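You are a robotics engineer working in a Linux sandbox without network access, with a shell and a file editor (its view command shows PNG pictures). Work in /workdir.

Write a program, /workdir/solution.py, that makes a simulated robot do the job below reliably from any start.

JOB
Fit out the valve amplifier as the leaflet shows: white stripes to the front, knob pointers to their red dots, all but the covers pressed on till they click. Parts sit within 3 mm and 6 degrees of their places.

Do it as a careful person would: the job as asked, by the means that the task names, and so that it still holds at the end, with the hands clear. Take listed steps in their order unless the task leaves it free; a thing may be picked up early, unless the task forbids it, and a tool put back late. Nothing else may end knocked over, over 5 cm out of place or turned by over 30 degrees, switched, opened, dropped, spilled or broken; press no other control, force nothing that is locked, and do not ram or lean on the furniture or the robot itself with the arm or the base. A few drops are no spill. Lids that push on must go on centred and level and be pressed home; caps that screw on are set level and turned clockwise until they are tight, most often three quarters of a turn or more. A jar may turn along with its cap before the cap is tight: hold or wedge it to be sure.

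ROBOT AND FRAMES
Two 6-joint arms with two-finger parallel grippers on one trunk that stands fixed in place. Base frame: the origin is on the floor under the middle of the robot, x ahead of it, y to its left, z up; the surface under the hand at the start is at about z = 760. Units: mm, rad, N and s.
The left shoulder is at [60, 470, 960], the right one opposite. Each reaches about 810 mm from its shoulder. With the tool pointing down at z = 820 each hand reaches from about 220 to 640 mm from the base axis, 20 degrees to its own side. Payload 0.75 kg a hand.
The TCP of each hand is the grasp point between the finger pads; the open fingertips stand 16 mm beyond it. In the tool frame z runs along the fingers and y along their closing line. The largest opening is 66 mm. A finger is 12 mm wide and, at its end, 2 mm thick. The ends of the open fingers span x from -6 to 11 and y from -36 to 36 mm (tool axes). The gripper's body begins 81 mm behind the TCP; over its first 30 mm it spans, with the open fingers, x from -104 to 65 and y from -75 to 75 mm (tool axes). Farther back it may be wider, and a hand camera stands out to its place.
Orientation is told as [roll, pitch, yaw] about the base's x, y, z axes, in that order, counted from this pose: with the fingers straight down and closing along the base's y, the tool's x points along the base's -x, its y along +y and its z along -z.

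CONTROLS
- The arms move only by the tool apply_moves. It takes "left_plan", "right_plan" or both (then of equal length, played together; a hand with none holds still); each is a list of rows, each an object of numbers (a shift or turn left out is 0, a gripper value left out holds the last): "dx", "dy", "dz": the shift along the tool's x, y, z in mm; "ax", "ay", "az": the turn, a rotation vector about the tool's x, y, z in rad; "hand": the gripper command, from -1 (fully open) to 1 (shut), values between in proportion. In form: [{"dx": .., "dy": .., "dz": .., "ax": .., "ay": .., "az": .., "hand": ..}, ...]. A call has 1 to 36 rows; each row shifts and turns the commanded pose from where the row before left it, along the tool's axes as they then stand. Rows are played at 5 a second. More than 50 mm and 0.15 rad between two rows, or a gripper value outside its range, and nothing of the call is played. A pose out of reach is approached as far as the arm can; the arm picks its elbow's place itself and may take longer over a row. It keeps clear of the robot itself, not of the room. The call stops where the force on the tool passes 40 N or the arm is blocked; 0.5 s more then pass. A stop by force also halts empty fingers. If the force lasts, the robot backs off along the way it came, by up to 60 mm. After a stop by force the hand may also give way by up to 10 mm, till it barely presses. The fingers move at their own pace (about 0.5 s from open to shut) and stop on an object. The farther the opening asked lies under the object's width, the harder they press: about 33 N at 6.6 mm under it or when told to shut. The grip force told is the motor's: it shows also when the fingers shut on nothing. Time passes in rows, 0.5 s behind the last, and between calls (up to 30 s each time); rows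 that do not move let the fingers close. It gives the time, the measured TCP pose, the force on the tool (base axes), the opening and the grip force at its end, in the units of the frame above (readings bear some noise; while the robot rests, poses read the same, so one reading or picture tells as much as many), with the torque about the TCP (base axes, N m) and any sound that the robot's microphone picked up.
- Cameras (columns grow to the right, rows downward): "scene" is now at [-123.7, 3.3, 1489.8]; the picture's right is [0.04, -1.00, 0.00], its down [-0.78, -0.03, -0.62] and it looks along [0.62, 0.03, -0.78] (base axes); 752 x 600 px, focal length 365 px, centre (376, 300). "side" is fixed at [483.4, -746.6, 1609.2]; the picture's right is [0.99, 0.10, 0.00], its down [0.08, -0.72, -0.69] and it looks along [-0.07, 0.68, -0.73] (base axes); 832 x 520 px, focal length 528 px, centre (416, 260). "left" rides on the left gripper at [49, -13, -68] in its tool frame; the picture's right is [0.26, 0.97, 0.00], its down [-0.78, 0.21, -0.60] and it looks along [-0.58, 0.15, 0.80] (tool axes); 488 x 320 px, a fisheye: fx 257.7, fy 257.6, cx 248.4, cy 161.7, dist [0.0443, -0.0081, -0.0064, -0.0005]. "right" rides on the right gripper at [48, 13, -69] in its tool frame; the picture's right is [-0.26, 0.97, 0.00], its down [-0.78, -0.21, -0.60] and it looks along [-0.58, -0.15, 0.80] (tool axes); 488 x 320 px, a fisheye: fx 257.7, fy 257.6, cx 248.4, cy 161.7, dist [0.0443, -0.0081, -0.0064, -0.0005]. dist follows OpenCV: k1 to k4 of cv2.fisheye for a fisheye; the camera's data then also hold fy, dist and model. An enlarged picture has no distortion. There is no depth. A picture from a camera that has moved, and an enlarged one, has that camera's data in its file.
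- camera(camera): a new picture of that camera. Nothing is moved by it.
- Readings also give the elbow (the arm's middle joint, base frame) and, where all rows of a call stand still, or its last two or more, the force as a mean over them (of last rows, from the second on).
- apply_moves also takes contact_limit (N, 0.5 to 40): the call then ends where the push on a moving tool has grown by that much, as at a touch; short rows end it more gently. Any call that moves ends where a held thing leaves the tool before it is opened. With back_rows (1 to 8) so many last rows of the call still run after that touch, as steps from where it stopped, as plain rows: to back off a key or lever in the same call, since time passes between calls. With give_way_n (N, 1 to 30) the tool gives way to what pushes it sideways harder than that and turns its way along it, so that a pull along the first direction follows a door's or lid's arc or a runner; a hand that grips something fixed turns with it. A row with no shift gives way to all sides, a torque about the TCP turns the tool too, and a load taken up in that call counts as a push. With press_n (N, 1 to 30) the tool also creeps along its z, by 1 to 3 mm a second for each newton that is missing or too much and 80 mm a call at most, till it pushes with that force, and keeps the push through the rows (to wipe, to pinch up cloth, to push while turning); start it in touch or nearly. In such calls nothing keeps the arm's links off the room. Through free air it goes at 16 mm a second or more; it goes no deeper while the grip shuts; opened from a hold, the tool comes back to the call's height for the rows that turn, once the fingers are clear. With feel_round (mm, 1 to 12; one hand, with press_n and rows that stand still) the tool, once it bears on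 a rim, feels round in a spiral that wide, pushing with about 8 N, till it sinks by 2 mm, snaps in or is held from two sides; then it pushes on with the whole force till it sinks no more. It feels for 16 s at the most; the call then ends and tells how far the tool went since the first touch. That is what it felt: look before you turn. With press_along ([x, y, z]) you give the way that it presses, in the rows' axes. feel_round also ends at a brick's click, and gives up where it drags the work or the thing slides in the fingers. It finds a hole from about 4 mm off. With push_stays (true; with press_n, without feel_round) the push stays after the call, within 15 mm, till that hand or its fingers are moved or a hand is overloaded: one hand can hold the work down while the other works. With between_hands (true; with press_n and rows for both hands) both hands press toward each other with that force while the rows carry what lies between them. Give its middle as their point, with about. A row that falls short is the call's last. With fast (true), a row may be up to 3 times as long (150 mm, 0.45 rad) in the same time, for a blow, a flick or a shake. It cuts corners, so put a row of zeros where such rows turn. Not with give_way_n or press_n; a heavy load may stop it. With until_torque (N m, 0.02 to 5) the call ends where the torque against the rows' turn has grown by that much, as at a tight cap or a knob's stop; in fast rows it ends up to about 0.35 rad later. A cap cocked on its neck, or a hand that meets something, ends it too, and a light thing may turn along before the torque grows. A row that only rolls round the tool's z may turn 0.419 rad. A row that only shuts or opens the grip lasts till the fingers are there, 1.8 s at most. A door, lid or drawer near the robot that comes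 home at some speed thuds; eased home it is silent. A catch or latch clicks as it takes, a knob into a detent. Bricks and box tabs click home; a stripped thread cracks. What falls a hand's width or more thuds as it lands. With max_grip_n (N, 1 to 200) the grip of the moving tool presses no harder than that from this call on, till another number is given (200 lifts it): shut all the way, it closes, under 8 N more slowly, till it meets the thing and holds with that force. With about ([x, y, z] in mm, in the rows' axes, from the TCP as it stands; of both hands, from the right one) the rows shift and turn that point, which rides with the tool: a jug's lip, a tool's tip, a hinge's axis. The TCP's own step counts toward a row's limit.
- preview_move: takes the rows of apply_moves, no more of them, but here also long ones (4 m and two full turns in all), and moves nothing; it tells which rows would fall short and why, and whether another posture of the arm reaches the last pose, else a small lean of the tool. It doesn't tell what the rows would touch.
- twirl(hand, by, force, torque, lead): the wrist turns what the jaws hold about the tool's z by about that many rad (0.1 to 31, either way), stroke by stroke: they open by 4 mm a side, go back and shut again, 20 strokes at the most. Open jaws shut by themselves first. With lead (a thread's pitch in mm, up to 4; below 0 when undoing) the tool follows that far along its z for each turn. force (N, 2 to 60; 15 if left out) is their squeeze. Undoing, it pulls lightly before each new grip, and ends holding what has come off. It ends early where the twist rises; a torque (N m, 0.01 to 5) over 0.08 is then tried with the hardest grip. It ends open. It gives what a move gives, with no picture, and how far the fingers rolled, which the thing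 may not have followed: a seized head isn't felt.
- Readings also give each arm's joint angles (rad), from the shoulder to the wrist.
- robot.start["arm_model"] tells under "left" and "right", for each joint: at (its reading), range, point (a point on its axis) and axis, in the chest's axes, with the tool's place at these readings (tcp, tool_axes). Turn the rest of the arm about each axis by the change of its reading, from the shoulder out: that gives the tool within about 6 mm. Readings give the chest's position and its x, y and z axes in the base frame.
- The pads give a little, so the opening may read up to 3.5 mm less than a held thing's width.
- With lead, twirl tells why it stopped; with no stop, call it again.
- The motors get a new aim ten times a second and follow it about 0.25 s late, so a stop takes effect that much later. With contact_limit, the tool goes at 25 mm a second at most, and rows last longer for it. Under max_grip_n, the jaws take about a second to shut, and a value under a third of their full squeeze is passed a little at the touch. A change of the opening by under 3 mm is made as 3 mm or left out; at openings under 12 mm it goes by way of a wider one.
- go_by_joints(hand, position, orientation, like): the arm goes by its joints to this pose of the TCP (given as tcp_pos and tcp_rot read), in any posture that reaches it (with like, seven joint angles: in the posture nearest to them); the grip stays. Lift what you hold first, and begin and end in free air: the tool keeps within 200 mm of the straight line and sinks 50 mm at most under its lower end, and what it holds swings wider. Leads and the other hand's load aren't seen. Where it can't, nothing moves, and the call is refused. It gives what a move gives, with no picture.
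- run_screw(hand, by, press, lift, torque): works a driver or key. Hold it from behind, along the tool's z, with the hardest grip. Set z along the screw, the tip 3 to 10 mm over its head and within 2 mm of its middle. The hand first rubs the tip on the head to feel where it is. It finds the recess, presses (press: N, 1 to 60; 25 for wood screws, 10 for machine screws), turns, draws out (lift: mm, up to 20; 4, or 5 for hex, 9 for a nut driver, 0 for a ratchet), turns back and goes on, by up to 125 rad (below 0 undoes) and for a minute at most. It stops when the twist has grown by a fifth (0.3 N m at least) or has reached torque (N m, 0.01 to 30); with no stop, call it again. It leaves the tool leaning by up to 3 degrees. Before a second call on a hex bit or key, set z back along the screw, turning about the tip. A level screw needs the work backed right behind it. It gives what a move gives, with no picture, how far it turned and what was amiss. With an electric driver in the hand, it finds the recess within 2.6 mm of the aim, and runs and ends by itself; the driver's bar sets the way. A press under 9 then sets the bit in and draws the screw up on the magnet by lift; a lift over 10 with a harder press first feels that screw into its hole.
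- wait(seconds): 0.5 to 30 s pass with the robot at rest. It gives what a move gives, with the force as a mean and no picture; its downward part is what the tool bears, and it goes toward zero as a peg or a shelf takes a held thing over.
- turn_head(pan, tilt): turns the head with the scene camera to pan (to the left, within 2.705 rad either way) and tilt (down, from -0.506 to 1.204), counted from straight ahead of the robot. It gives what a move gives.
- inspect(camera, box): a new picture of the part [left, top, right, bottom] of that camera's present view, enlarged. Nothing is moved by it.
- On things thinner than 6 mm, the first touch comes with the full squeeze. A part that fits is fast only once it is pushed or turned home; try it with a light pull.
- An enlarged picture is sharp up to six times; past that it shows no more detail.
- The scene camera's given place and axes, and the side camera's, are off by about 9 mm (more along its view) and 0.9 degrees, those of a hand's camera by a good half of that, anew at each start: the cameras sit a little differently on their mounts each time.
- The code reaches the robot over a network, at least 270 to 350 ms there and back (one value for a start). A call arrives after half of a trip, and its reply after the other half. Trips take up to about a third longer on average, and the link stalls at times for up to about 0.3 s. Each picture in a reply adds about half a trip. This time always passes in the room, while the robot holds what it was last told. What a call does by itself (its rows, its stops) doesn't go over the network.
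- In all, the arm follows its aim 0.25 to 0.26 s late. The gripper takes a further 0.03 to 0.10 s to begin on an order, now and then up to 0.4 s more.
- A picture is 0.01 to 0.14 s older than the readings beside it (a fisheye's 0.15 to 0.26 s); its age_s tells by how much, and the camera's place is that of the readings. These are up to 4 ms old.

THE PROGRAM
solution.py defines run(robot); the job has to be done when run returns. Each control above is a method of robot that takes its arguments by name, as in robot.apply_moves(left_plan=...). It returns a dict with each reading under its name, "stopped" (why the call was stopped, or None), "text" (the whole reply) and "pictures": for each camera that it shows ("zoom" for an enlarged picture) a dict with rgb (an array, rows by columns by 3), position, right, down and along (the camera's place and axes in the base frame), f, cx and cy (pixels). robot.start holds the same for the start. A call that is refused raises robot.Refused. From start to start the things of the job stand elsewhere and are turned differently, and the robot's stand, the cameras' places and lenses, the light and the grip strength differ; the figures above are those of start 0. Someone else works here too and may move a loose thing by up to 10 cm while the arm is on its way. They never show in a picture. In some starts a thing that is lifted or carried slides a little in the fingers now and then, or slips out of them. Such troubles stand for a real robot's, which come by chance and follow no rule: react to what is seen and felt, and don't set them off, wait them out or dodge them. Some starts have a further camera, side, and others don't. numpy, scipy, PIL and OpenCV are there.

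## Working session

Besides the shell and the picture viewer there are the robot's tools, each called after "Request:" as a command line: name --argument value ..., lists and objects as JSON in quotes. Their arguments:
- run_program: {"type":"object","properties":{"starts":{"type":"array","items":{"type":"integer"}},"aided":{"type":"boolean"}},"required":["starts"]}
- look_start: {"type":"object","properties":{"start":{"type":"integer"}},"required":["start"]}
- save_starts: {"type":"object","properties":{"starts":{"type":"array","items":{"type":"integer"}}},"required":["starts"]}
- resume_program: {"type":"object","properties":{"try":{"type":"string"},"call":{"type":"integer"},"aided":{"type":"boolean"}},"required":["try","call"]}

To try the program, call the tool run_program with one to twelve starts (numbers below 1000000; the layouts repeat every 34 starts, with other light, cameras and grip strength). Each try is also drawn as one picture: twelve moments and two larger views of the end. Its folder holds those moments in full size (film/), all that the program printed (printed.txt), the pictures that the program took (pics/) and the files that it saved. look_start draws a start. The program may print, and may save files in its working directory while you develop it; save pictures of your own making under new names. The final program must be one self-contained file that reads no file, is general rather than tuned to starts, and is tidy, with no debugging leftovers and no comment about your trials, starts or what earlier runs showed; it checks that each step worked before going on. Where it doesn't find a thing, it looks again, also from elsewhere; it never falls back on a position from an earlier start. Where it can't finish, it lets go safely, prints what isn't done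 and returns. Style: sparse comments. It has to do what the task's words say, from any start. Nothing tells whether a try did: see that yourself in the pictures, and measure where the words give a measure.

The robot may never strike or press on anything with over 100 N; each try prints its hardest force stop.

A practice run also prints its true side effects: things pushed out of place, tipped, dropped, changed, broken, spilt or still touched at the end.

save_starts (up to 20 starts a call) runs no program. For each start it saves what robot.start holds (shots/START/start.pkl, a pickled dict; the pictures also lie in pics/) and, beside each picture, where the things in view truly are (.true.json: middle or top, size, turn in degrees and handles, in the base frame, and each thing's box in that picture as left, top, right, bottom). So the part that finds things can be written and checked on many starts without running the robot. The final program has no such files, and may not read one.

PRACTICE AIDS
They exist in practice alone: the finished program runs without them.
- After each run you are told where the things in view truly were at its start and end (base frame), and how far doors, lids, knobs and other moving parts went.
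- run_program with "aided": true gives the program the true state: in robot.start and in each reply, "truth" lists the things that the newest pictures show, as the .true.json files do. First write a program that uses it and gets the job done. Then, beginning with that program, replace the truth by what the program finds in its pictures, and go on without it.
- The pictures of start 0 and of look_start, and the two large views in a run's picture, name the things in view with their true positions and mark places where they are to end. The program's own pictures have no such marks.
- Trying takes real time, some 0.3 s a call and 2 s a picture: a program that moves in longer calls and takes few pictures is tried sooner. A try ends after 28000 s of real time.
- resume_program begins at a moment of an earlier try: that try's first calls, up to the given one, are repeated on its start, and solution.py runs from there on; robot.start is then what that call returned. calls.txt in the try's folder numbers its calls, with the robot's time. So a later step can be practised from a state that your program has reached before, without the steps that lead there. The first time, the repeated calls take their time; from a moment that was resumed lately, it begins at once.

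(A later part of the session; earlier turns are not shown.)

```bash
cd /workdir && cat src/a_base.py src/b_arm.py
```

```text
"""Fits out the valve amplifier.

Poses are 4x4 matrices in the amplifier's frame: the origin lies on the table under the
middle of the chassis, x points to its back, y to its left and z up. Units are mm and rad.
"""
from collections import namedtuple
from functools import cached_property, lru_cache

import cv2
import numpy as np
from scipy import ndimage
from scipy.optimize import least_squares
from scipy.spatial.transform import Rotation

PI = np.pi
X, Y, Z = np.eye(3)


# ---------------------------------------------------------------- geometry

def norm(v):
    return np.sqrt((v * v).sum(-1))


def unit(v):
    return v / (norm(v)[..., None] + 1e-12)


def wrap(angle):
    return (angle + PI) % (2 * PI) - PI


def shift(x=0.0, y=0.0, z=0.0):
    p = np.stack(np.broadcast_arrays(x, y, z), -1)
    T = np.zeros(p.shape[:-1] + (4, 4)) + np.eye(4)
    T[..., :3, 3] = p
    return T


def turn(axis, angle):
    i, j = (axis + 1) % 3, (axis + 2) % 3
    T = np.zeros(np.shape(angle) + (4, 4)) + np.eye(4)
    T[..., i, i] = T[..., j, j] = np.cos(angle)
    T[..., j, i] = np.sin(angle)
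    T[..., i, j] = -T[..., j, i]
    return T


def frame(R, p):
    T = shift(*p)
    T[:3, :3] = R
    return T


def inverse(T):
    out = np.zeros_like(T)
    out[..., :3, :3] = np.swapaxes(T[..., :3, :3], -1, -2)
    out[..., :3, 3:] = -out[..., :3, :3] @ T[..., :3, 3:]
    out[..., 3, 3] = 1
    return out


def apply(T, points):
    if T.ndim == 2:
        return np.asarray(points) @ T[:3, :3].T + T[:3, 3]
    return points @ np.swapaxes(T[..., :3, :3], -1, -2) + T[..., None, :3, 3]


def nudge(x):
    """A small motion, given as three shifts (mm) and three turns (hundredths of a rad)."""
    return frame(Rotation.from_rotvec(np.asarray(x[3:6]) / 100).as_matrix(), x[:3])


def nudge_of(T):
    return np.r_[T[:3, 3], Rotation.from_matrix(T[:3, :3]).as_rotvec() * 100]


def plane_grid(centre, half, step):
    nx, ny = (int(round(h / step)) for h in np.broadcast_to(half, 2))
    x, y = np.meshgrid(np.arange(-nx, nx + 1), np.arange(-ny, ny + 1), indexing="ij")
    return np.stack([x, y, 0 * x], -1) * step + centre


def circle(angles):
    return np.stack([np.cos(angles), np.sin(angles), 0 * angles], -1)


# ---------------------------------------------------------------- cameras

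class View:
    """One picture with the pose of its camera."""

    def __init__(self, picture):
        self.rgb = picture["rgb"].astype(np.float32)
        self.green = np.ascontiguousarray(self.rgb[..., 1])
        u, _, v = np.linalg.svd(np.column_stack([picture[k] for k in ("right", "down", "along")]))
        self.told = frame(u @ v, picture["position"])
        self.pose = self.told
        self.focal = np.array([picture["f"], picture.get("fy", picture["f"])])
        self.centre = np.array([picture["cx"], picture["cy"]]) - 0.5
        self.dist = picture.get("dist")
        self.size = np.array(self.rgb.shape[1::-1])
        self.robot = []
        self.slack = 1.0

    @cached_property
    def edges(self):
        """The structure tensor of the picture: xx - yy, 2 xy and xx + yy."""
        smooth = cv2.GaussianBlur(np.log(self.rgb + 25), (0, 0), 0.7)
        dx, dy = (cv2.Sobel(smooth, -1, *order, scale=0.125) for order in ((1, 0), (0, 1)))
        xx, yy, xy = (dx * dx).sum(2), (dy * dy).sum(2), (dx * dy).sum(2)
        return np.dstack([xx - yy, 2 * xy, xx + yy])

    def stretch(self, angle):
        return np.polyval([*self.dist[::-1], 1], np.minimum(angle, 1.4) ** 2)

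    def pixel(self, local):
        if self.dist is None:
            return local[..., :2] / np.maximum(local[..., 2:], 1e-3) * self.focal + self.centre
        radius = norm(local[..., :2]) + 1e-9
        angle = np.arctan2(radius, local[..., 2])
        return local[..., :2] * (angle * self.stretch(angle) / radius)[..., None] * self.focal + self.centre

    def project(self, points):
        return self.pixel(apply(inverse(self.pose), points))

    def inside(self, uv, border=2):
        return ((uv > border) & (uv < self.size - 1 - border)).all(-1)

    def sample(self, image, points):
        return lookup(image, self.project(points), cv2.INTER_CUBIC)


def lookup(image, uv, method=cv2.INTER_LINEAR):
    flat = np.clip(uv, -9, 9999).astype(np.float32).reshape(-1, 2)
    block = np.pad(flat, ((0, -len(flat) % 256), (0, 0))).reshape(-1, 256, 2)
    values = cv2.remap(image, block, None, method)
    return values.reshape(-1, *image.shape[2:])[:len(flat)].reshape(uv.shape[:-1] + image.shape[2:])


# ---------------------------------------------------------------- the chassis

DECK_Z = 45.0
SOCKET_Z = 58.0
MAT_Z = 8.0
SOCKETS = np.array([[x, y, SOCKET_Z] for x, ys in ((67, (47, 0, -47)), (0, (93, 31, -31, -93)),
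                                                   (-64, (53, -53))) for y in ys])
PIN_HOLES = 8.73 * circle(PI / 8 + np.arange(8) * PI / 4)
RED_DOTS = np.array([[-46.5, y, DECK_Z - 0.1] for y in (108, 0, -108)])


def socket_candidates(view, centre, half):
    step = 0.7
    grid = plane_grid(0, 10.6, step)
    holes = np.clip((norm(grid[:, :, None] - PIN_HOLES).min(2) - 1.5) / 1.5 + 0.5, 0, 1)
    template = holes * (0.35 + 0.65 * np.clip((norm(grid) - 4.2) / 1.5 + 0.5, 0, 1))
    area = plane_grid(centre, half, step)
    score = cv2.matchTemplate(view.sample(view.green, area), template.astype(np.float32),
                              cv2.TM_CCOEFF_NORMED)
    i, j = np.nonzero((score == ndimage.maximum_filter(score, 21)) & (score > 0.5))
    best = np.argsort(-score[i, j])[:25]
    return area[i[best] + len(grid) // 2, j[best] + len(grid) // 2]


def match_sockets(found, slack):
    """Pairs sockets with found spots by the best similarity transform."""
    spots, model = found[:, :2] @ [1, 1j], SOCKETS[:, :2] @ [1, 1j]
    pairs = np.argwhere(abs(model[:, None] - spots) < slack)
    best, result = 2.2, None
    for i, a in pairs:
        for j, b in pairs[pairs[:, 0] > i]:
            scale = (spots[a] - spots[b]) / (model[i] - model[j])
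            if abs(abs(scale) - 1) > 0.2 or abs(np.angle(scale)) > 0.6:
                continue
            gap = abs((model[:, None] - model[i]) * scale + spots[a] - spots)
            score = np.clip(1 - gap.min(1) / 12, 0, 1).sum() - abs(model[i] - spots[a]) / slack / 2
            if score > best:
                near = gap.min(1) < 9
                best, result = score, (SOCKETS[near], found[gap.argmin(1)[near]])
    return result


def find_dot(view, point, radius, search):
    step = 0.25
    template = np.clip((norm(plane_grid(0, radius + 1.1, step)) - radius) / 0.9 + 0.5, 0, 1)
    patch = view.sample(view.green, plane_grid(point, radius + 1.1 + search, step))
    score = cv2.matchTemplate(patch, template.astype(np.float32), cv2.TM_CCOEFF_NORMED)
    i, j = np.unravel_index(score.argmax(), score.shape)
    last = len(score) - 1
    if score[i, j] < 0.8 or not (0 < i < last and 0 < j < last):
        return None
    fine = [(a - c) / 2 / min(a - 2 * b + c, -1e-9) for a, b, c in (score[i - 1:i + 2, j], score[i, j - 1:j + 2])]
    return view.project(point + step * np.array([i + fine[0] - last / 2, j + fine[1] - last / 2, 0]))


def resect(view, points, pixels):
    start = view.pose

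    def misfit(x):
        return np.r_[(view.pixel(apply(inverse(start @ nudge(x)), points)) - pixels).ravel(), 0.01 * x]

    fit = least_squares(misfit, np.zeros(6), loss="soft_l1", f_scale=0.5)
    view.pose = start @ nudge(fit.x)
    return np.median(abs(fit.fun))


def locate_camera(view):
    """Corrects view.pose from the marks on the chassis; returns the marks and their pixels."""
    match = match_sockets(socket_candidates(view, SOCKET_Z * Z, (130, 160)), 45)
    if match is None:
        return None
    resect(view, match[0], view.project(match[1]))
    for search in (2, 1):
        marks = []
        for socket in SOCKETS:
            holes = [(p, uv) for p in socket + PIN_HOLES if (uv := find_dot(view, p, 1.5, search)) is not None]
            marks += holes if len(holes) >= 6 else []
        marks += [(p, uv) for p in RED_DOTS if (uv := find_dot(view, p, 2.3, 2)) is not None]
        if len(marks) < 22:
            return None
        points, pixels = map(np.array, zip(*marks))
        error = resect(view, points, pixels)
    return (points, pixels) if error < 0.4 else None


# ---------------------------------------------------------------- the arms

UPPER_ARM = shift(59.55, 0, 300)
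FOREARM = 300.0
WRIST_TO_TCP = 199.7
JOINT_LOW = np.array([-2.9, -1.6, 0.48, -2.9, 0.25, -2.95])
JOINT_HIGH = np.array([2.9, 1.17, 2.75, 2.9, 2.1, 2.95])
TOOL_DOWN = np.diag([-1.0, 1, -1])
FULL_OPENING = 66.0
STIFFNESS = np.array([43, 380, 300, 78, 37, 10.4])


class Arm:
    """Kinematics of one arm. Joint angles are those that the motors read."""

    def __init__(self, name, start):
        self.name = name
        self.side = 1 if name == "left" else -1
        chest = frame(np.array(start["chest axes"]).T, start["chest position"])
        self.shoulder = chest @ shift(*start["arm_model"][name]["point"][1])
        self.base = self.shoulder
        self.offsets = np.zeros(6)
        self.read(start)
        self.lens = View(start["pictures"][name])
        self.mount = inverse(self.told) @ self.lens.told
        self.aim = self.q
        self.heading = np.zeros(6)
        self.bias = np.zeros(6)
        self.part = self.hold = None

    def read(self, reply):
        R = Rotation.from_euler("xyz", reply[self.name + "_tcp_rot"]).as_matrix() @ TOOL_DOWN
        self.told = frame(R, reply[self.name + "_tcp_pos"])
        self.q = self.solve(inverse(self.shoulder) @ self.told)
        self.width = reply[self.name + "_width"]
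        self.force = np.array(reply[self.name + "_contact_force"])

    def links(self, q):
        """The frames of the six joints and of the tool, from the shoulder."""
        s = -self.side
        waist = turn(2, s * q[..., 0])
        upper = waist @ turn(1, q[..., 1])
        elbow = upper @ UPPER_ARM @ turn(1, q[..., 2])
        forearm = elbow @ shift(z=FOREARM) @ turn(2, s * q[..., 3])
        wrist = forearm @ turn(1, q[..., 4])
        roll = wrist @ turn(2, s * q[..., 5])
        return waist, upper, elbow, forearm, wrist, roll, roll @ shift(z=WRIST_TO_TCP)

    def solve(self, T):
        s = -self.side
        wrist = T[..., :3, 3] - WRIST_TO_TCP * T[..., :3, 2]
        upper, crank = norm(UPPER_ARM[:3, 3]), np.arctan2(UPPER_ARM[0, 3], UPPER_ARM[2, 3])
        waist = np.arctan2(wrist[..., 1], wrist[..., 0])
        bend = np.arccos(np.clip((norm(wrist) ** 2 - upper ** 2 - FOREARM ** 2) / (2 * upper * FOREARM), -1, 0.975))
        lean = (np.arctan2(norm(wrist[..., :2]), wrist[..., 2])
                - np.arctan2(FOREARM * np.sin(bend), upper + FOREARM * np.cos(bend)))
        M = turn(1, -lean - bend) @ turn(2, -waist) @ T
        return np.stack([s * waist, lean - crank, bend + crank, s * np.arctan2(M[..., 1, 2], M[..., 0, 2]),
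                         np.arccos(np.clip(M[..., 2, 2], -1, 1)), s * np.arctan2(M[..., 2, 1], -M[..., 2, 0])], -1)

    def pose_at(self, q):
        return self.base @ self.links(q + self.offsets)[-1]

    def joints_for(self, pose):
        return self.solve(inverse(self.base) @ pose) - self.offsets

    @property
    def pose(self):
        return self.pose_at(self.q)

    def lag(self, q, heading):
        """How far sag and friction leave the joints from their aim when they last moved this way."""
        links = self.links(q)
        load = (2.5 + 5.5) * norm(links[2][:2, 3]) + 7.5 * norm(links[3][:2, 3]) + 4 * norm(links[6][:2, 3])
        rising = np.array([-2, -5.5 + 0.00135 * load, -0.5, -2, -2.5, -2])
        falling = np.array([2, 13 + 0.00475 * load, 10.5, 1.2, 4, 2])
        return (rising + falling + heading * (rising - falling)) / 2000 + self.bias

    def learn_lag(self, before):
        moved = (self.q - before) * self.heading > 0.004
        moved[1] &= self.heading[1] > 0
        self.bias += 0.6 * moved * np.clip(self.q - self.aim - self.lag(self.q, self.heading), -0.03, 0.03)

    def strain(self, q, point, force):
        """How far the aims must lie beyond the joints for this point of the tool to exert a force."""
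        places = apply(self.pose_at(q + 0.001 * np.eye(7, 6)), point[None])[:, 0]
        return (places[:6] - places[6]) @ force / STIFFNESS

    def rows(self, aims):
        """Turns joint aims into rows of apply_moves."""
        rows = []
        for aim in aims:
            step = nudge_of(inverse(self.links(self.aim)[-1]) @ self.links(aim)[-1]) / [1, 1, 1, 100, 100, 100]
            if norm(step[:3]) > 49 or norm(step[3:]) > 0.147:
                rows += self.rows([(self.aim + aim) / 2, aim])
            else:
                rows.append(dict(zip(("dx", "dy", "dz", "ax", "ay", "az"), map(float, step))))
                self.aim = aim
        return rows

    def aims_along(self, path):
        aims, last = [], self.q
        for q in path:
            self.heading = np.clip(self.heading + (q - last) / 0.001, -1, 1)
            aims.append(q - self.lag(q, self.heading))
            last = q
        return aims


def joint_margin(q):
    return np.minimum(q - JOINT_LOW, JOINT_HIGH - q).min(-1)


def calibrate(arm, sightings, base, mount):
    """Fits the arm's base, joint offsets and camera mount to its sightings of the chassis."""
    spread = np.r_[30, 30, 2, 0.6, 0.6, 5, 2, 2, 8, 5, 8, 5, 5, 6, 1, 1, 1]
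    joints = np.array([s[0] for s in sightings])

    def adopt(x):
        arm.base = base @ nudge(x[:6])
        arm.offsets = np.r_[0, x[6:11]] / 100
        arm.mount = mount @ nudge(x[11:])

    def misfit(x):
        adopt(x)
        cameras = inverse(arm.pose_at(joints) @ arm.mount)
        errors = [(view.pixel(apply(camera, points)) - pixels).ravel() * 7 / np.sqrt(len(points))
                  for camera, (_, view, points, pixels) in zip(cameras, sightings)]
        return np.concatenate(errors + [x / spread])

    fit = least_squares(misfit, np.zeros(len(spread)), loss="soft_l1")
    adopt(fit.x)
    return np.sqrt(2 * fit.cost / len(sightings))
```

```bash
cd /workdir && cat src/c_parts.py src/d_vision.py
```

```text
# ---------------------------------------------------------------- solids

class Solid:
    """An upright box with rounded vertical edges; without flat sides it is a cylinder."""

    def __init__(self, pose, low, high, radius=0.0, half=(0, 0)):
        self.pose = pose @ shift(z=(low + high) / 2)
        self.into = inverse(self.pose)
        self.centre = self.pose[:3, 3]
        self.half = np.array([*half, (high - low) / 2])
        self.radius = radius
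        self.reach = np.hypot(norm(self.half[:2]) + radius, self.half[2])

    def distance(self, points):
        x, y, z = np.moveaxis(abs(apply(self.into, points)) - self.half, -1, 0)
        return corner_distance(corner_distance(x, y) - self.radius, z)

    def surface(self, step):
        if self.radius:
            ring = self.radius * circle(np.linspace(0, 2 * PI, int(7 * self.radius / step) + 4, endpoint=False))
            heights = np.linspace(-self.half[2], self.half[2], int(2 * self.half[2] / step) + 2)
            points = [ring + z * Z for z in heights] + [ring[::2] / 2 + z * Z for z in heights[[0, -1]]]
            return apply(self.pose, np.concatenate(points))
        axes = [np.linspace(-h, h, int(2 * h / step) + 2) for h in self.half]
        grid = np.stack(np.meshgrid(*axes), -1).reshape(-1, 3)
        return apply(self.pose, grid[np.isclose(abs(grid), self.half).any(1)])


def corner_distance(a, b):
    return np.minimum(np.maximum(a, b), 0) + np.sqrt(np.maximum(a, 0) ** 2 + np.maximum(b, 0) ** 2)


def block(pose, x, y, z):
    return Solid(pose @ shift(sum(x) / 2, sum(y) / 2), *z, half=((x[1] - x[0]) / 2, (y[1] - y[0]) / 2))


def distance_to(solids, points, limit=40.0):
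    flat = points.reshape(-1, 3)
    result = np.full(len(flat), limit)
    square = (flat * flat).sum(1)
    for solid in solids:
        near = np.flatnonzero(square - 2 * flat @ solid.centre < (solid.reach + limit) ** 2 - solid.centre @ solid.centre)
        result[near] = np.minimum(result[near], solid.distance(flat[near]))
    return result.reshape(points.shape[:-1])


class Fingers:
    DEPTH = np.array([-72, -55, -40, -20, 0, 8, 16])
    BACK = np.array([-20, -27, -24, -17, -8, -4.5, -1.5])
    FRONT = np.array([20, 29, 25, 17.5, 11.5, 10, 8.5])
    THICKNESS = np.array([31, 28, 25, 18, 9.5, 6, 2.5])

    def __init__(self, pose, opening, sweep):
        self.pose, self.into, self.gap, self.sweep = pose, inverse(pose), opening / 2, sweep / 2
        self.centre, self.reach = apply(pose, -35 * Z), 80

    def section(self, z):
        return (np.interp(z, self.DEPTH, table) for table in (self.BACK, self.FRONT, self.THICKNESS + self.sweep))

    def distance(self, points):
        x, y, z = np.moveaxis(apply(self.into, points), -1, 0)
        back, front, thickness = self.section(z)
        across = np.maximum(self.gap - abs(y), (abs(y) - self.gap - thickness) * 0.92)
        return corner_distance(corner_distance(np.maximum(back - x, x - front) * 0.93, across), abs(z + 28) - 44)

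    def surface(self, step):
        points = []
        for z in (16, 11, 6, 0, -7, -14, -22, -30, -39, -48, -58):
            back, front, thickness = self.section(z)
            points += [[x, side * (self.gap + t), z] for x in np.linspace(back, front, int((front - back) / step) + 3)
                       for t in (0, thickness) for side in (1, -1)]
        return apply(self.pose, points)


def gripper_solids(pose, opening, sweep=0):
    return [Fingers(pose, opening, sweep),
            block(pose, (-34, 28), (-76, 76), (-97, -71)),
            block(pose, (-114, 20), (-25, 25), (-135, -94)),
            block(pose, (28, 65), (-25, 25), (-100, -69)),
            Solid(pose, -232, -132, 34)]


def arm_solids(arm, q):
    links = arm.links(q + arm.offsets)
    return [block(arm.base @ links[1], (-30, 30), (-40, 40), (0, 300)),
            Solid(arm.base @ links[2], -70, FOREARM + 20, 42)]


TRANSFORMERS = np.array([[68, y, DECK_Z] for y in (104, -104)])
SHAFTS = np.array([[-66, y, DECK_Z] for y in (108, 0, -108)])
CHASSIS = ([Solid(shift(), 0, DECK_Z, half=(100, 135))]
           + [Solid(shift(*p), -13, 0, 15) for p in SOCKETS]
           + [Solid(shift(*p), 0, 43, half=(24, 24)) for p in TRANSFORMERS]
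           + [Solid(shift(*p), 0, 15, 4) for p in SHAFTS])


# ---------------------------------------------------------------- the parts

class Round:
    """A kind of part that is turned about its z. Its x points to the stripe or pointer."""

    def __init__(self, name, profile):
        self.name = name
        self.z, self.r = np.array([row[:2] for row in profile], float).T
        self.colours = np.array([row[2] for row in profile[:-1]])
        self.length, self.radius = self.z[-1], self.r.max()
        self.slopes = unit(np.stack([np.diff(self.z), -np.diff(self.r)], -1))
        self.sharp = (self.colours[1:] != self.colours[:-1]) | ((self.slopes[1:] * self.slopes[:-1]).sum(1) < 0.5)

    def solids(self, pose):
        pins = [Solid(pose, 0, self.z[0], 10)] if self.z[0] else []
        return [Solid(pose, self.z[0], self.length, self.radius)] + pins

    def facing(self, eye, angles):
        """The cosine between each band's normal and the way to the eye, by band and angle."""
        out = circle(angles) @ eye - self.r[:-1, None]
        return (self.slopes[:, :1] * out + self.slopes[:, 1:] * (eye[2] - self.z[:-1, None])) / norm(eye)

    def outline(self, eye):
        """Points on the edges that an eye at this place sees, and the edges' directions."""
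        angles = np.linspace(0, 2 * PI, 40, endpoint=False)
        seen = self.facing(eye, angles) > 0
        k, a = np.nonzero((seen[1:] ^ seen[:-1]) | (seen[1:] & self.sharp[:, None]))
        points = [circle(angles[a]) * self.r[k + 1, None] + self.z[k + 1, None] * Z]
        ways = [circle(angles[a] + PI / 2)]
        for k in np.flatnonzero(np.diff(self.z) > 3):
            cosine = (self.r[k] - self.slopes[k, 1] / self.slopes[k, 0] * (eye[2] - self.z[k])) / (norm(eye[:2]) + 1e-6)
            if abs(cosine) < 0.97:
                for out in circle(np.arctan2(eye[1], eye[0]) + np.array([1, -1]) * np.arccos(cosine)):
                    a, b = (out * self.r[j] + self.z[j] * Z for j in (k, k + 1))
                    points.append(along_edge(a, b, eye))
                    ways.append(unit(b - a) + 0 * points[-1])
        return np.concatenate(points), np.concatenate(ways)


def along_edge(a, b, eye):
    count = int(norm(np.cross(b - a, unit(eye - a))) / 2.3) + 1
    return a + (b - a) * ((np.arange(count) + 0.5) / count)[:, None]


class Box:
    name, length, radius = "transformer cover", 48.0, 27.0

    def solids(self, pose):
        return [Solid(pose, 0, self.length, half=(self.radius, self.radius))]

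    def outline(self, eye):
        half = np.array([self.radius, self.radius, self.length / 2])
        middle, points, ways = half[2] * Z, [], []
        faces = [sign * axis for axis in (X, Y, Z) for sign in (1, -1)]
        for i, m in enumerate(faces):
            for n in faces[:i - i % 2]:
                if max((eye - middle - m * half) @ m, (eye - middle - n * half) @ n) > 0:
                    way = np.cross(m, n)
                    a, b = (middle + (m + n + end * way) * (half - 0.25) for end in (0.93, -0.93))
                    points.append(along_edge(a, b, eye))
                    ways.append(way + 0 * points[-1])
        return np.concatenate(points), np.concatenate(ways)


def valve(name, length, radius, colour):
    dome = [(length - drop, share * radius, "dome") for drop, share in ((6.2, 0.97), (3, 0.73), (0.8, 0.39), (0, 0))]
    return Round(name, [(11, 0, colour), (11, 14.8, colour), (27, 14.8, "glass"),
                        (42 if radius > 15 else 29.9, radius, "glass"), (length - 8.7, radius, "glass"), *dome])


COVER = Box()
CAPACITOR = Round("capacitor", [(11, 0, "black"), (11, 14.8, "black"), (27, 14.8, "blue"), (61.6, 14.8, "blue"),
                                (63.2, 13.2, "blue"), (63.2, 11, "steel"), (63.2, 0, "")])
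RECTIFIER = valve("rectifier valve", 95.2, 17.9, "brown")
POWER = valve("power valve", 83.3, 14.5, "black")
DRIVER = valve("driver valve", 59.2, 13.75, "red")
KNOB = Round("amplifier knob", [(0, 0, "cream"), (0, 13.5, "cream"), (15.8, 13.5, "cream"), (16.5, 12.8, "cream"),
                                (16.5, 0, "")])
SHIELD = Round("valve shield", [(0, 0, "hollow"), (0, 16.9, "steel"), (0, 18.5, "steel"), (68, 18.5, "steel"),
                                (68, 7, "hollow"), (68, 0, "")])


class Part:
    def __init__(self, kind, pose):
        self.kind, self.pose = kind, pose
        self.keyed = kind in (COVER, SHIELD)
        self.unseen = np.ones(360, bool)
        self.failures = 0

    @property
    def centre(self):
        return apply(self.pose, self.kind.length / 2 * Z)

    @property
    def upright(self):
        return abs(self.pose[2, 2]) > 0.85

    def solids(self):
        return self.kind.solids(self.pose)


# ---------------------------------------------------------------- measuring a part

Fit = namedtuple("Fit", "pose share count by_view")
RAY_STEPS = 1.5 * 1.2 ** np.arange(34)


def in_sight(view, points, solids):
    """Which points the camera sees past these solids and the robot."""
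    eye = view.pose[:3, 3]
    steps = RAY_STEPS[RAY_STEPS < norm(eye - points).min(initial=999) - 25]
    rays = points[:, None] + unit(eye - points)[:, None] * steps[:, None]
    free = distance_to(solids + view.robot, rays, 8.0) > 0.3 + 0.012 * steps
    return free.all(1) & view.inside(view.project(points), 3)


def edge_peaks(view, uv, normals, scale, reach):
    """The places (mm) and strengths of the best few edges across each point."""
    steps = np.arange(-reach, reach + 1e-6, max(0.6 / np.median(scale), reach / 45))
    tensor = lookup(view.edges, uv[:, None] + (normals * scale[:, None])[:, None] * steps[:, None])
    nx, ny = normals.T[..., None]
    size = np.sqrt(tensor[..., 2]) + 1e-6
    response = (tensor[..., 0] * (nx * nx - ny * ny) + tensor[..., 1] * 2 * nx * ny) / size
    a, b, c = response[:, :-2], response[:, 1:-1], response[:, 2:]
    agreement = np.clip(b / size[:, 1:-1], 0, 1)
    strength = (b > a) * (b >= c) * agreement ** 3 * b * b / (b * b + 0.03 ** 2)
    place = steps[1:-1] + (steps[1] - steps[0]) * np.clip((a - c) / 2 / np.minimum(a - 2 * b + c, -1e-9), -1, 1)
    best = np.argsort(-strength, 1)[:, :4]
    return np.take_along_axis(place, best, 1), np.take_along_axis(strength, best, 1)


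def edge_evidence(kind, pose, view, solids, axes, reach):
    points, ways = kind.outline(apply(inverse(pose), view.pose[:3, 3]))
    points, ways = apply(pose, points), ways @ pose[:3, :3].T
    seen = in_sight(view, points, solids)
    if seen.sum() < 8:
        return None
    points, ways = points[seen], ways[seen]
    across = unit(np.cross(ways, view.pose[:3, 3] - points))
    uv = view.project(points)
    normals = unit(view.project(points + 0.1 * ways) - uv)[:, ::-1] * [1, -1]
    scale = ((view.project(points + 0.1 * across) - uv) * normals).sum(1) * 10
    place, strength = edge_peaks(view, uv, normals * np.sign(scale)[:, None], abs(scale), reach)
    R = axes[:3, :3]
    effect = np.c_[across @ R, np.cross(points - axes[:3, 3], across) @ R / 100]
    return effect, across @ view.pose[:3, :2], place, strength, np.hypot(0.35, 0.6 / scale)


def fit_edges(kind, pose, views, solids, axes, spread):
    """Moves a part until its outline meets the edges in the views.

    spread tells how far it is expected to be off, along and about the given axes.
    The result holds the pose, the share of the outline that was found, how many of its
    points were in sight, and the pose as each view has it.
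    """
    rng = np.random.default_rng(0)
    spread = np.r_[spread, np.repeat([view.slack for view in views], 2)]
    start, x = inverse(axes) @ pose, np.zeros(len(spread))
    wide = 2 * spread[:3].max() + 3
    for reach, tries in ((wide, 48), (min(wide, 5), 12), (2.5, 1)):
        found = [(i, e) for i, view in enumerate(views) if (e := edge_evidence(kind, pose, view, solids, axes, reach))]
        if not found:
            return Fit(pose, 0.0, 0, {})
        effect = np.concatenate([np.c_[e[0], np.kron(np.eye(len(views))[i], e[1])] for i, e in found])
        place, strength, noise = (np.concatenate([e[k] for _, e in found]) for k in (2, 3, 4))
        place = (place + (effect[:, :6] @ x[:6])[:, None]).astype(np.float32)
        guesses = x + rng.normal(size=(tries, len(x))) * spread * np.linspace(0, 1.3 * reach / wide, tries)[:, None]
        for blur in (0.22 * reach, 0.15 * reach, 0.1 * reach, 0.06 * reach, 0.03 * reach, 0, 0):
            variance = (noise ** 2 + blur ** 2).astype(np.float32)[:, None]
            pull = strength * np.exp(-(place - (guesses @ effect.T).astype(np.float32)[..., None]) ** 2 / 2 / variance)
            weight = 0.25 * pull / variance
            normal = (effect.T * weight.sum(2)[:, None]) @ effect + np.diag(spread ** -2.0)
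            guesses = np.linalg.solve(normal, ((weight * place).sum(2) @ effect)[..., None])[..., 0]
        support = pull.max(2).sum(1)
        best = np.argmax(support - 2 * ((guesses / spread) ** 2).sum(1))
        x = guesses[best]
        pose = axes @ nudge(x) @ start
    by_view = {views[i]: shift(*views[i].pose[:3, :2] @ x[6 + 2 * i:8 + 2 * i]) @ pose for i, _ in found}
    return Fit(pose, support[best] / len(noise), len(noise), by_view)


def mark_contrast(kind, fit, solids):
    """For each degree about the part's axis: how much it looks like the stripe or pointer, and how well it shows."""
    angles = np.radians(np.arange(360))
    out, sideways = circle(angles), circle(angles + PI / 2)
    if kind is KNOB:
        line, normals, width, sign = out[:, None] * np.arange(6, 12.0)[:, None] + 16.8 * Z, 0 * out + Z, 2.0, -1
    else:
        line, normals, width, sign = out[:, None] * 15.1 + np.arange(14, 25, 2)[:, None] * Z, out, 3.0, 1
    across = width * np.array([-0.85, -0.3, 0, 0.3, 0.85])
    strip = line[:, :, None] + sideways[:, None, None] * across[:, None]
    total, weights = np.zeros(360), np.zeros(360)
    for view, pose in fit.by_view.items():
        eye = apply(inverse(pose), view.pose[:3, 3])
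        to_eye = unit(eye - line[:, 3])
        seen = in_sight(view, apply(pose, line[::3].reshape(-1, 3)), solids).reshape(120, -1).repeat(3, 0)
        seen &= ((to_eye * normals).sum(1) > 0.12)[:, None]
        light = np.log(view.sample(view.rgb, apply(pose, strip))[..., 1:].mean(-1).clip(0) + 20) * sign
        contrast = (light[..., 1:4].mean(-1) - light[..., [0, 4]].max(-1)).clip(-0.1, 1)
        pixels = width * view.focal[0] / norm(eye) * norm(np.cross(sideways, to_eye))
        weight = (seen.sum(1) >= 4) * (abs((sideways * to_eye).sum(1)) < 0.85) * np.clip(pixels - 1.5, 0, 8) ** 2
        total += weight * (contrast * seen).sum(1) / np.maximum(seen.sum(1), 1)
        weights += weight
    return total / (weights + 0.5), weights


def adopt_fit(part, fit, solids):
    """Gives the part the fitted pose, with x toward its mark. Tells whether the mark was seen."""
    part.pose = fit.pose
    if part.kind in (COVER, SHIELD):
        return True
    score, weights = mark_contrast(part.kind, fit, solids)
    peak = score.argmax()
    if score[peak] > 0.16:
        near = np.arange(-7, 8)
        mass = (score[(peak + near) % 360] - score[peak] / 3).clip(0)
        part.pose = fit.pose @ turn(2, np.radians(peak + mass @ near / mass.sum()))
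        part.keyed = True
        return True
    if part.keyed and np.roll(weights, 25)[:51].min() > 8:
        part.keyed, part.unseen = False, np.ones(360, bool)
    if not part.keyed:
        part.unseen = (part.unseen if (part.unseen & (weights < 4)).any() else True) & (weights < 4)
        hiding = ndimage.gaussian_filter1d(part.unseen * 1.0, 30, mode="wrap").argmax()
        part.pose, part.unseen = fit.pose @ turn(2, np.radians(hiding)), np.roll(part.unseen, -hiding)
    return False
```

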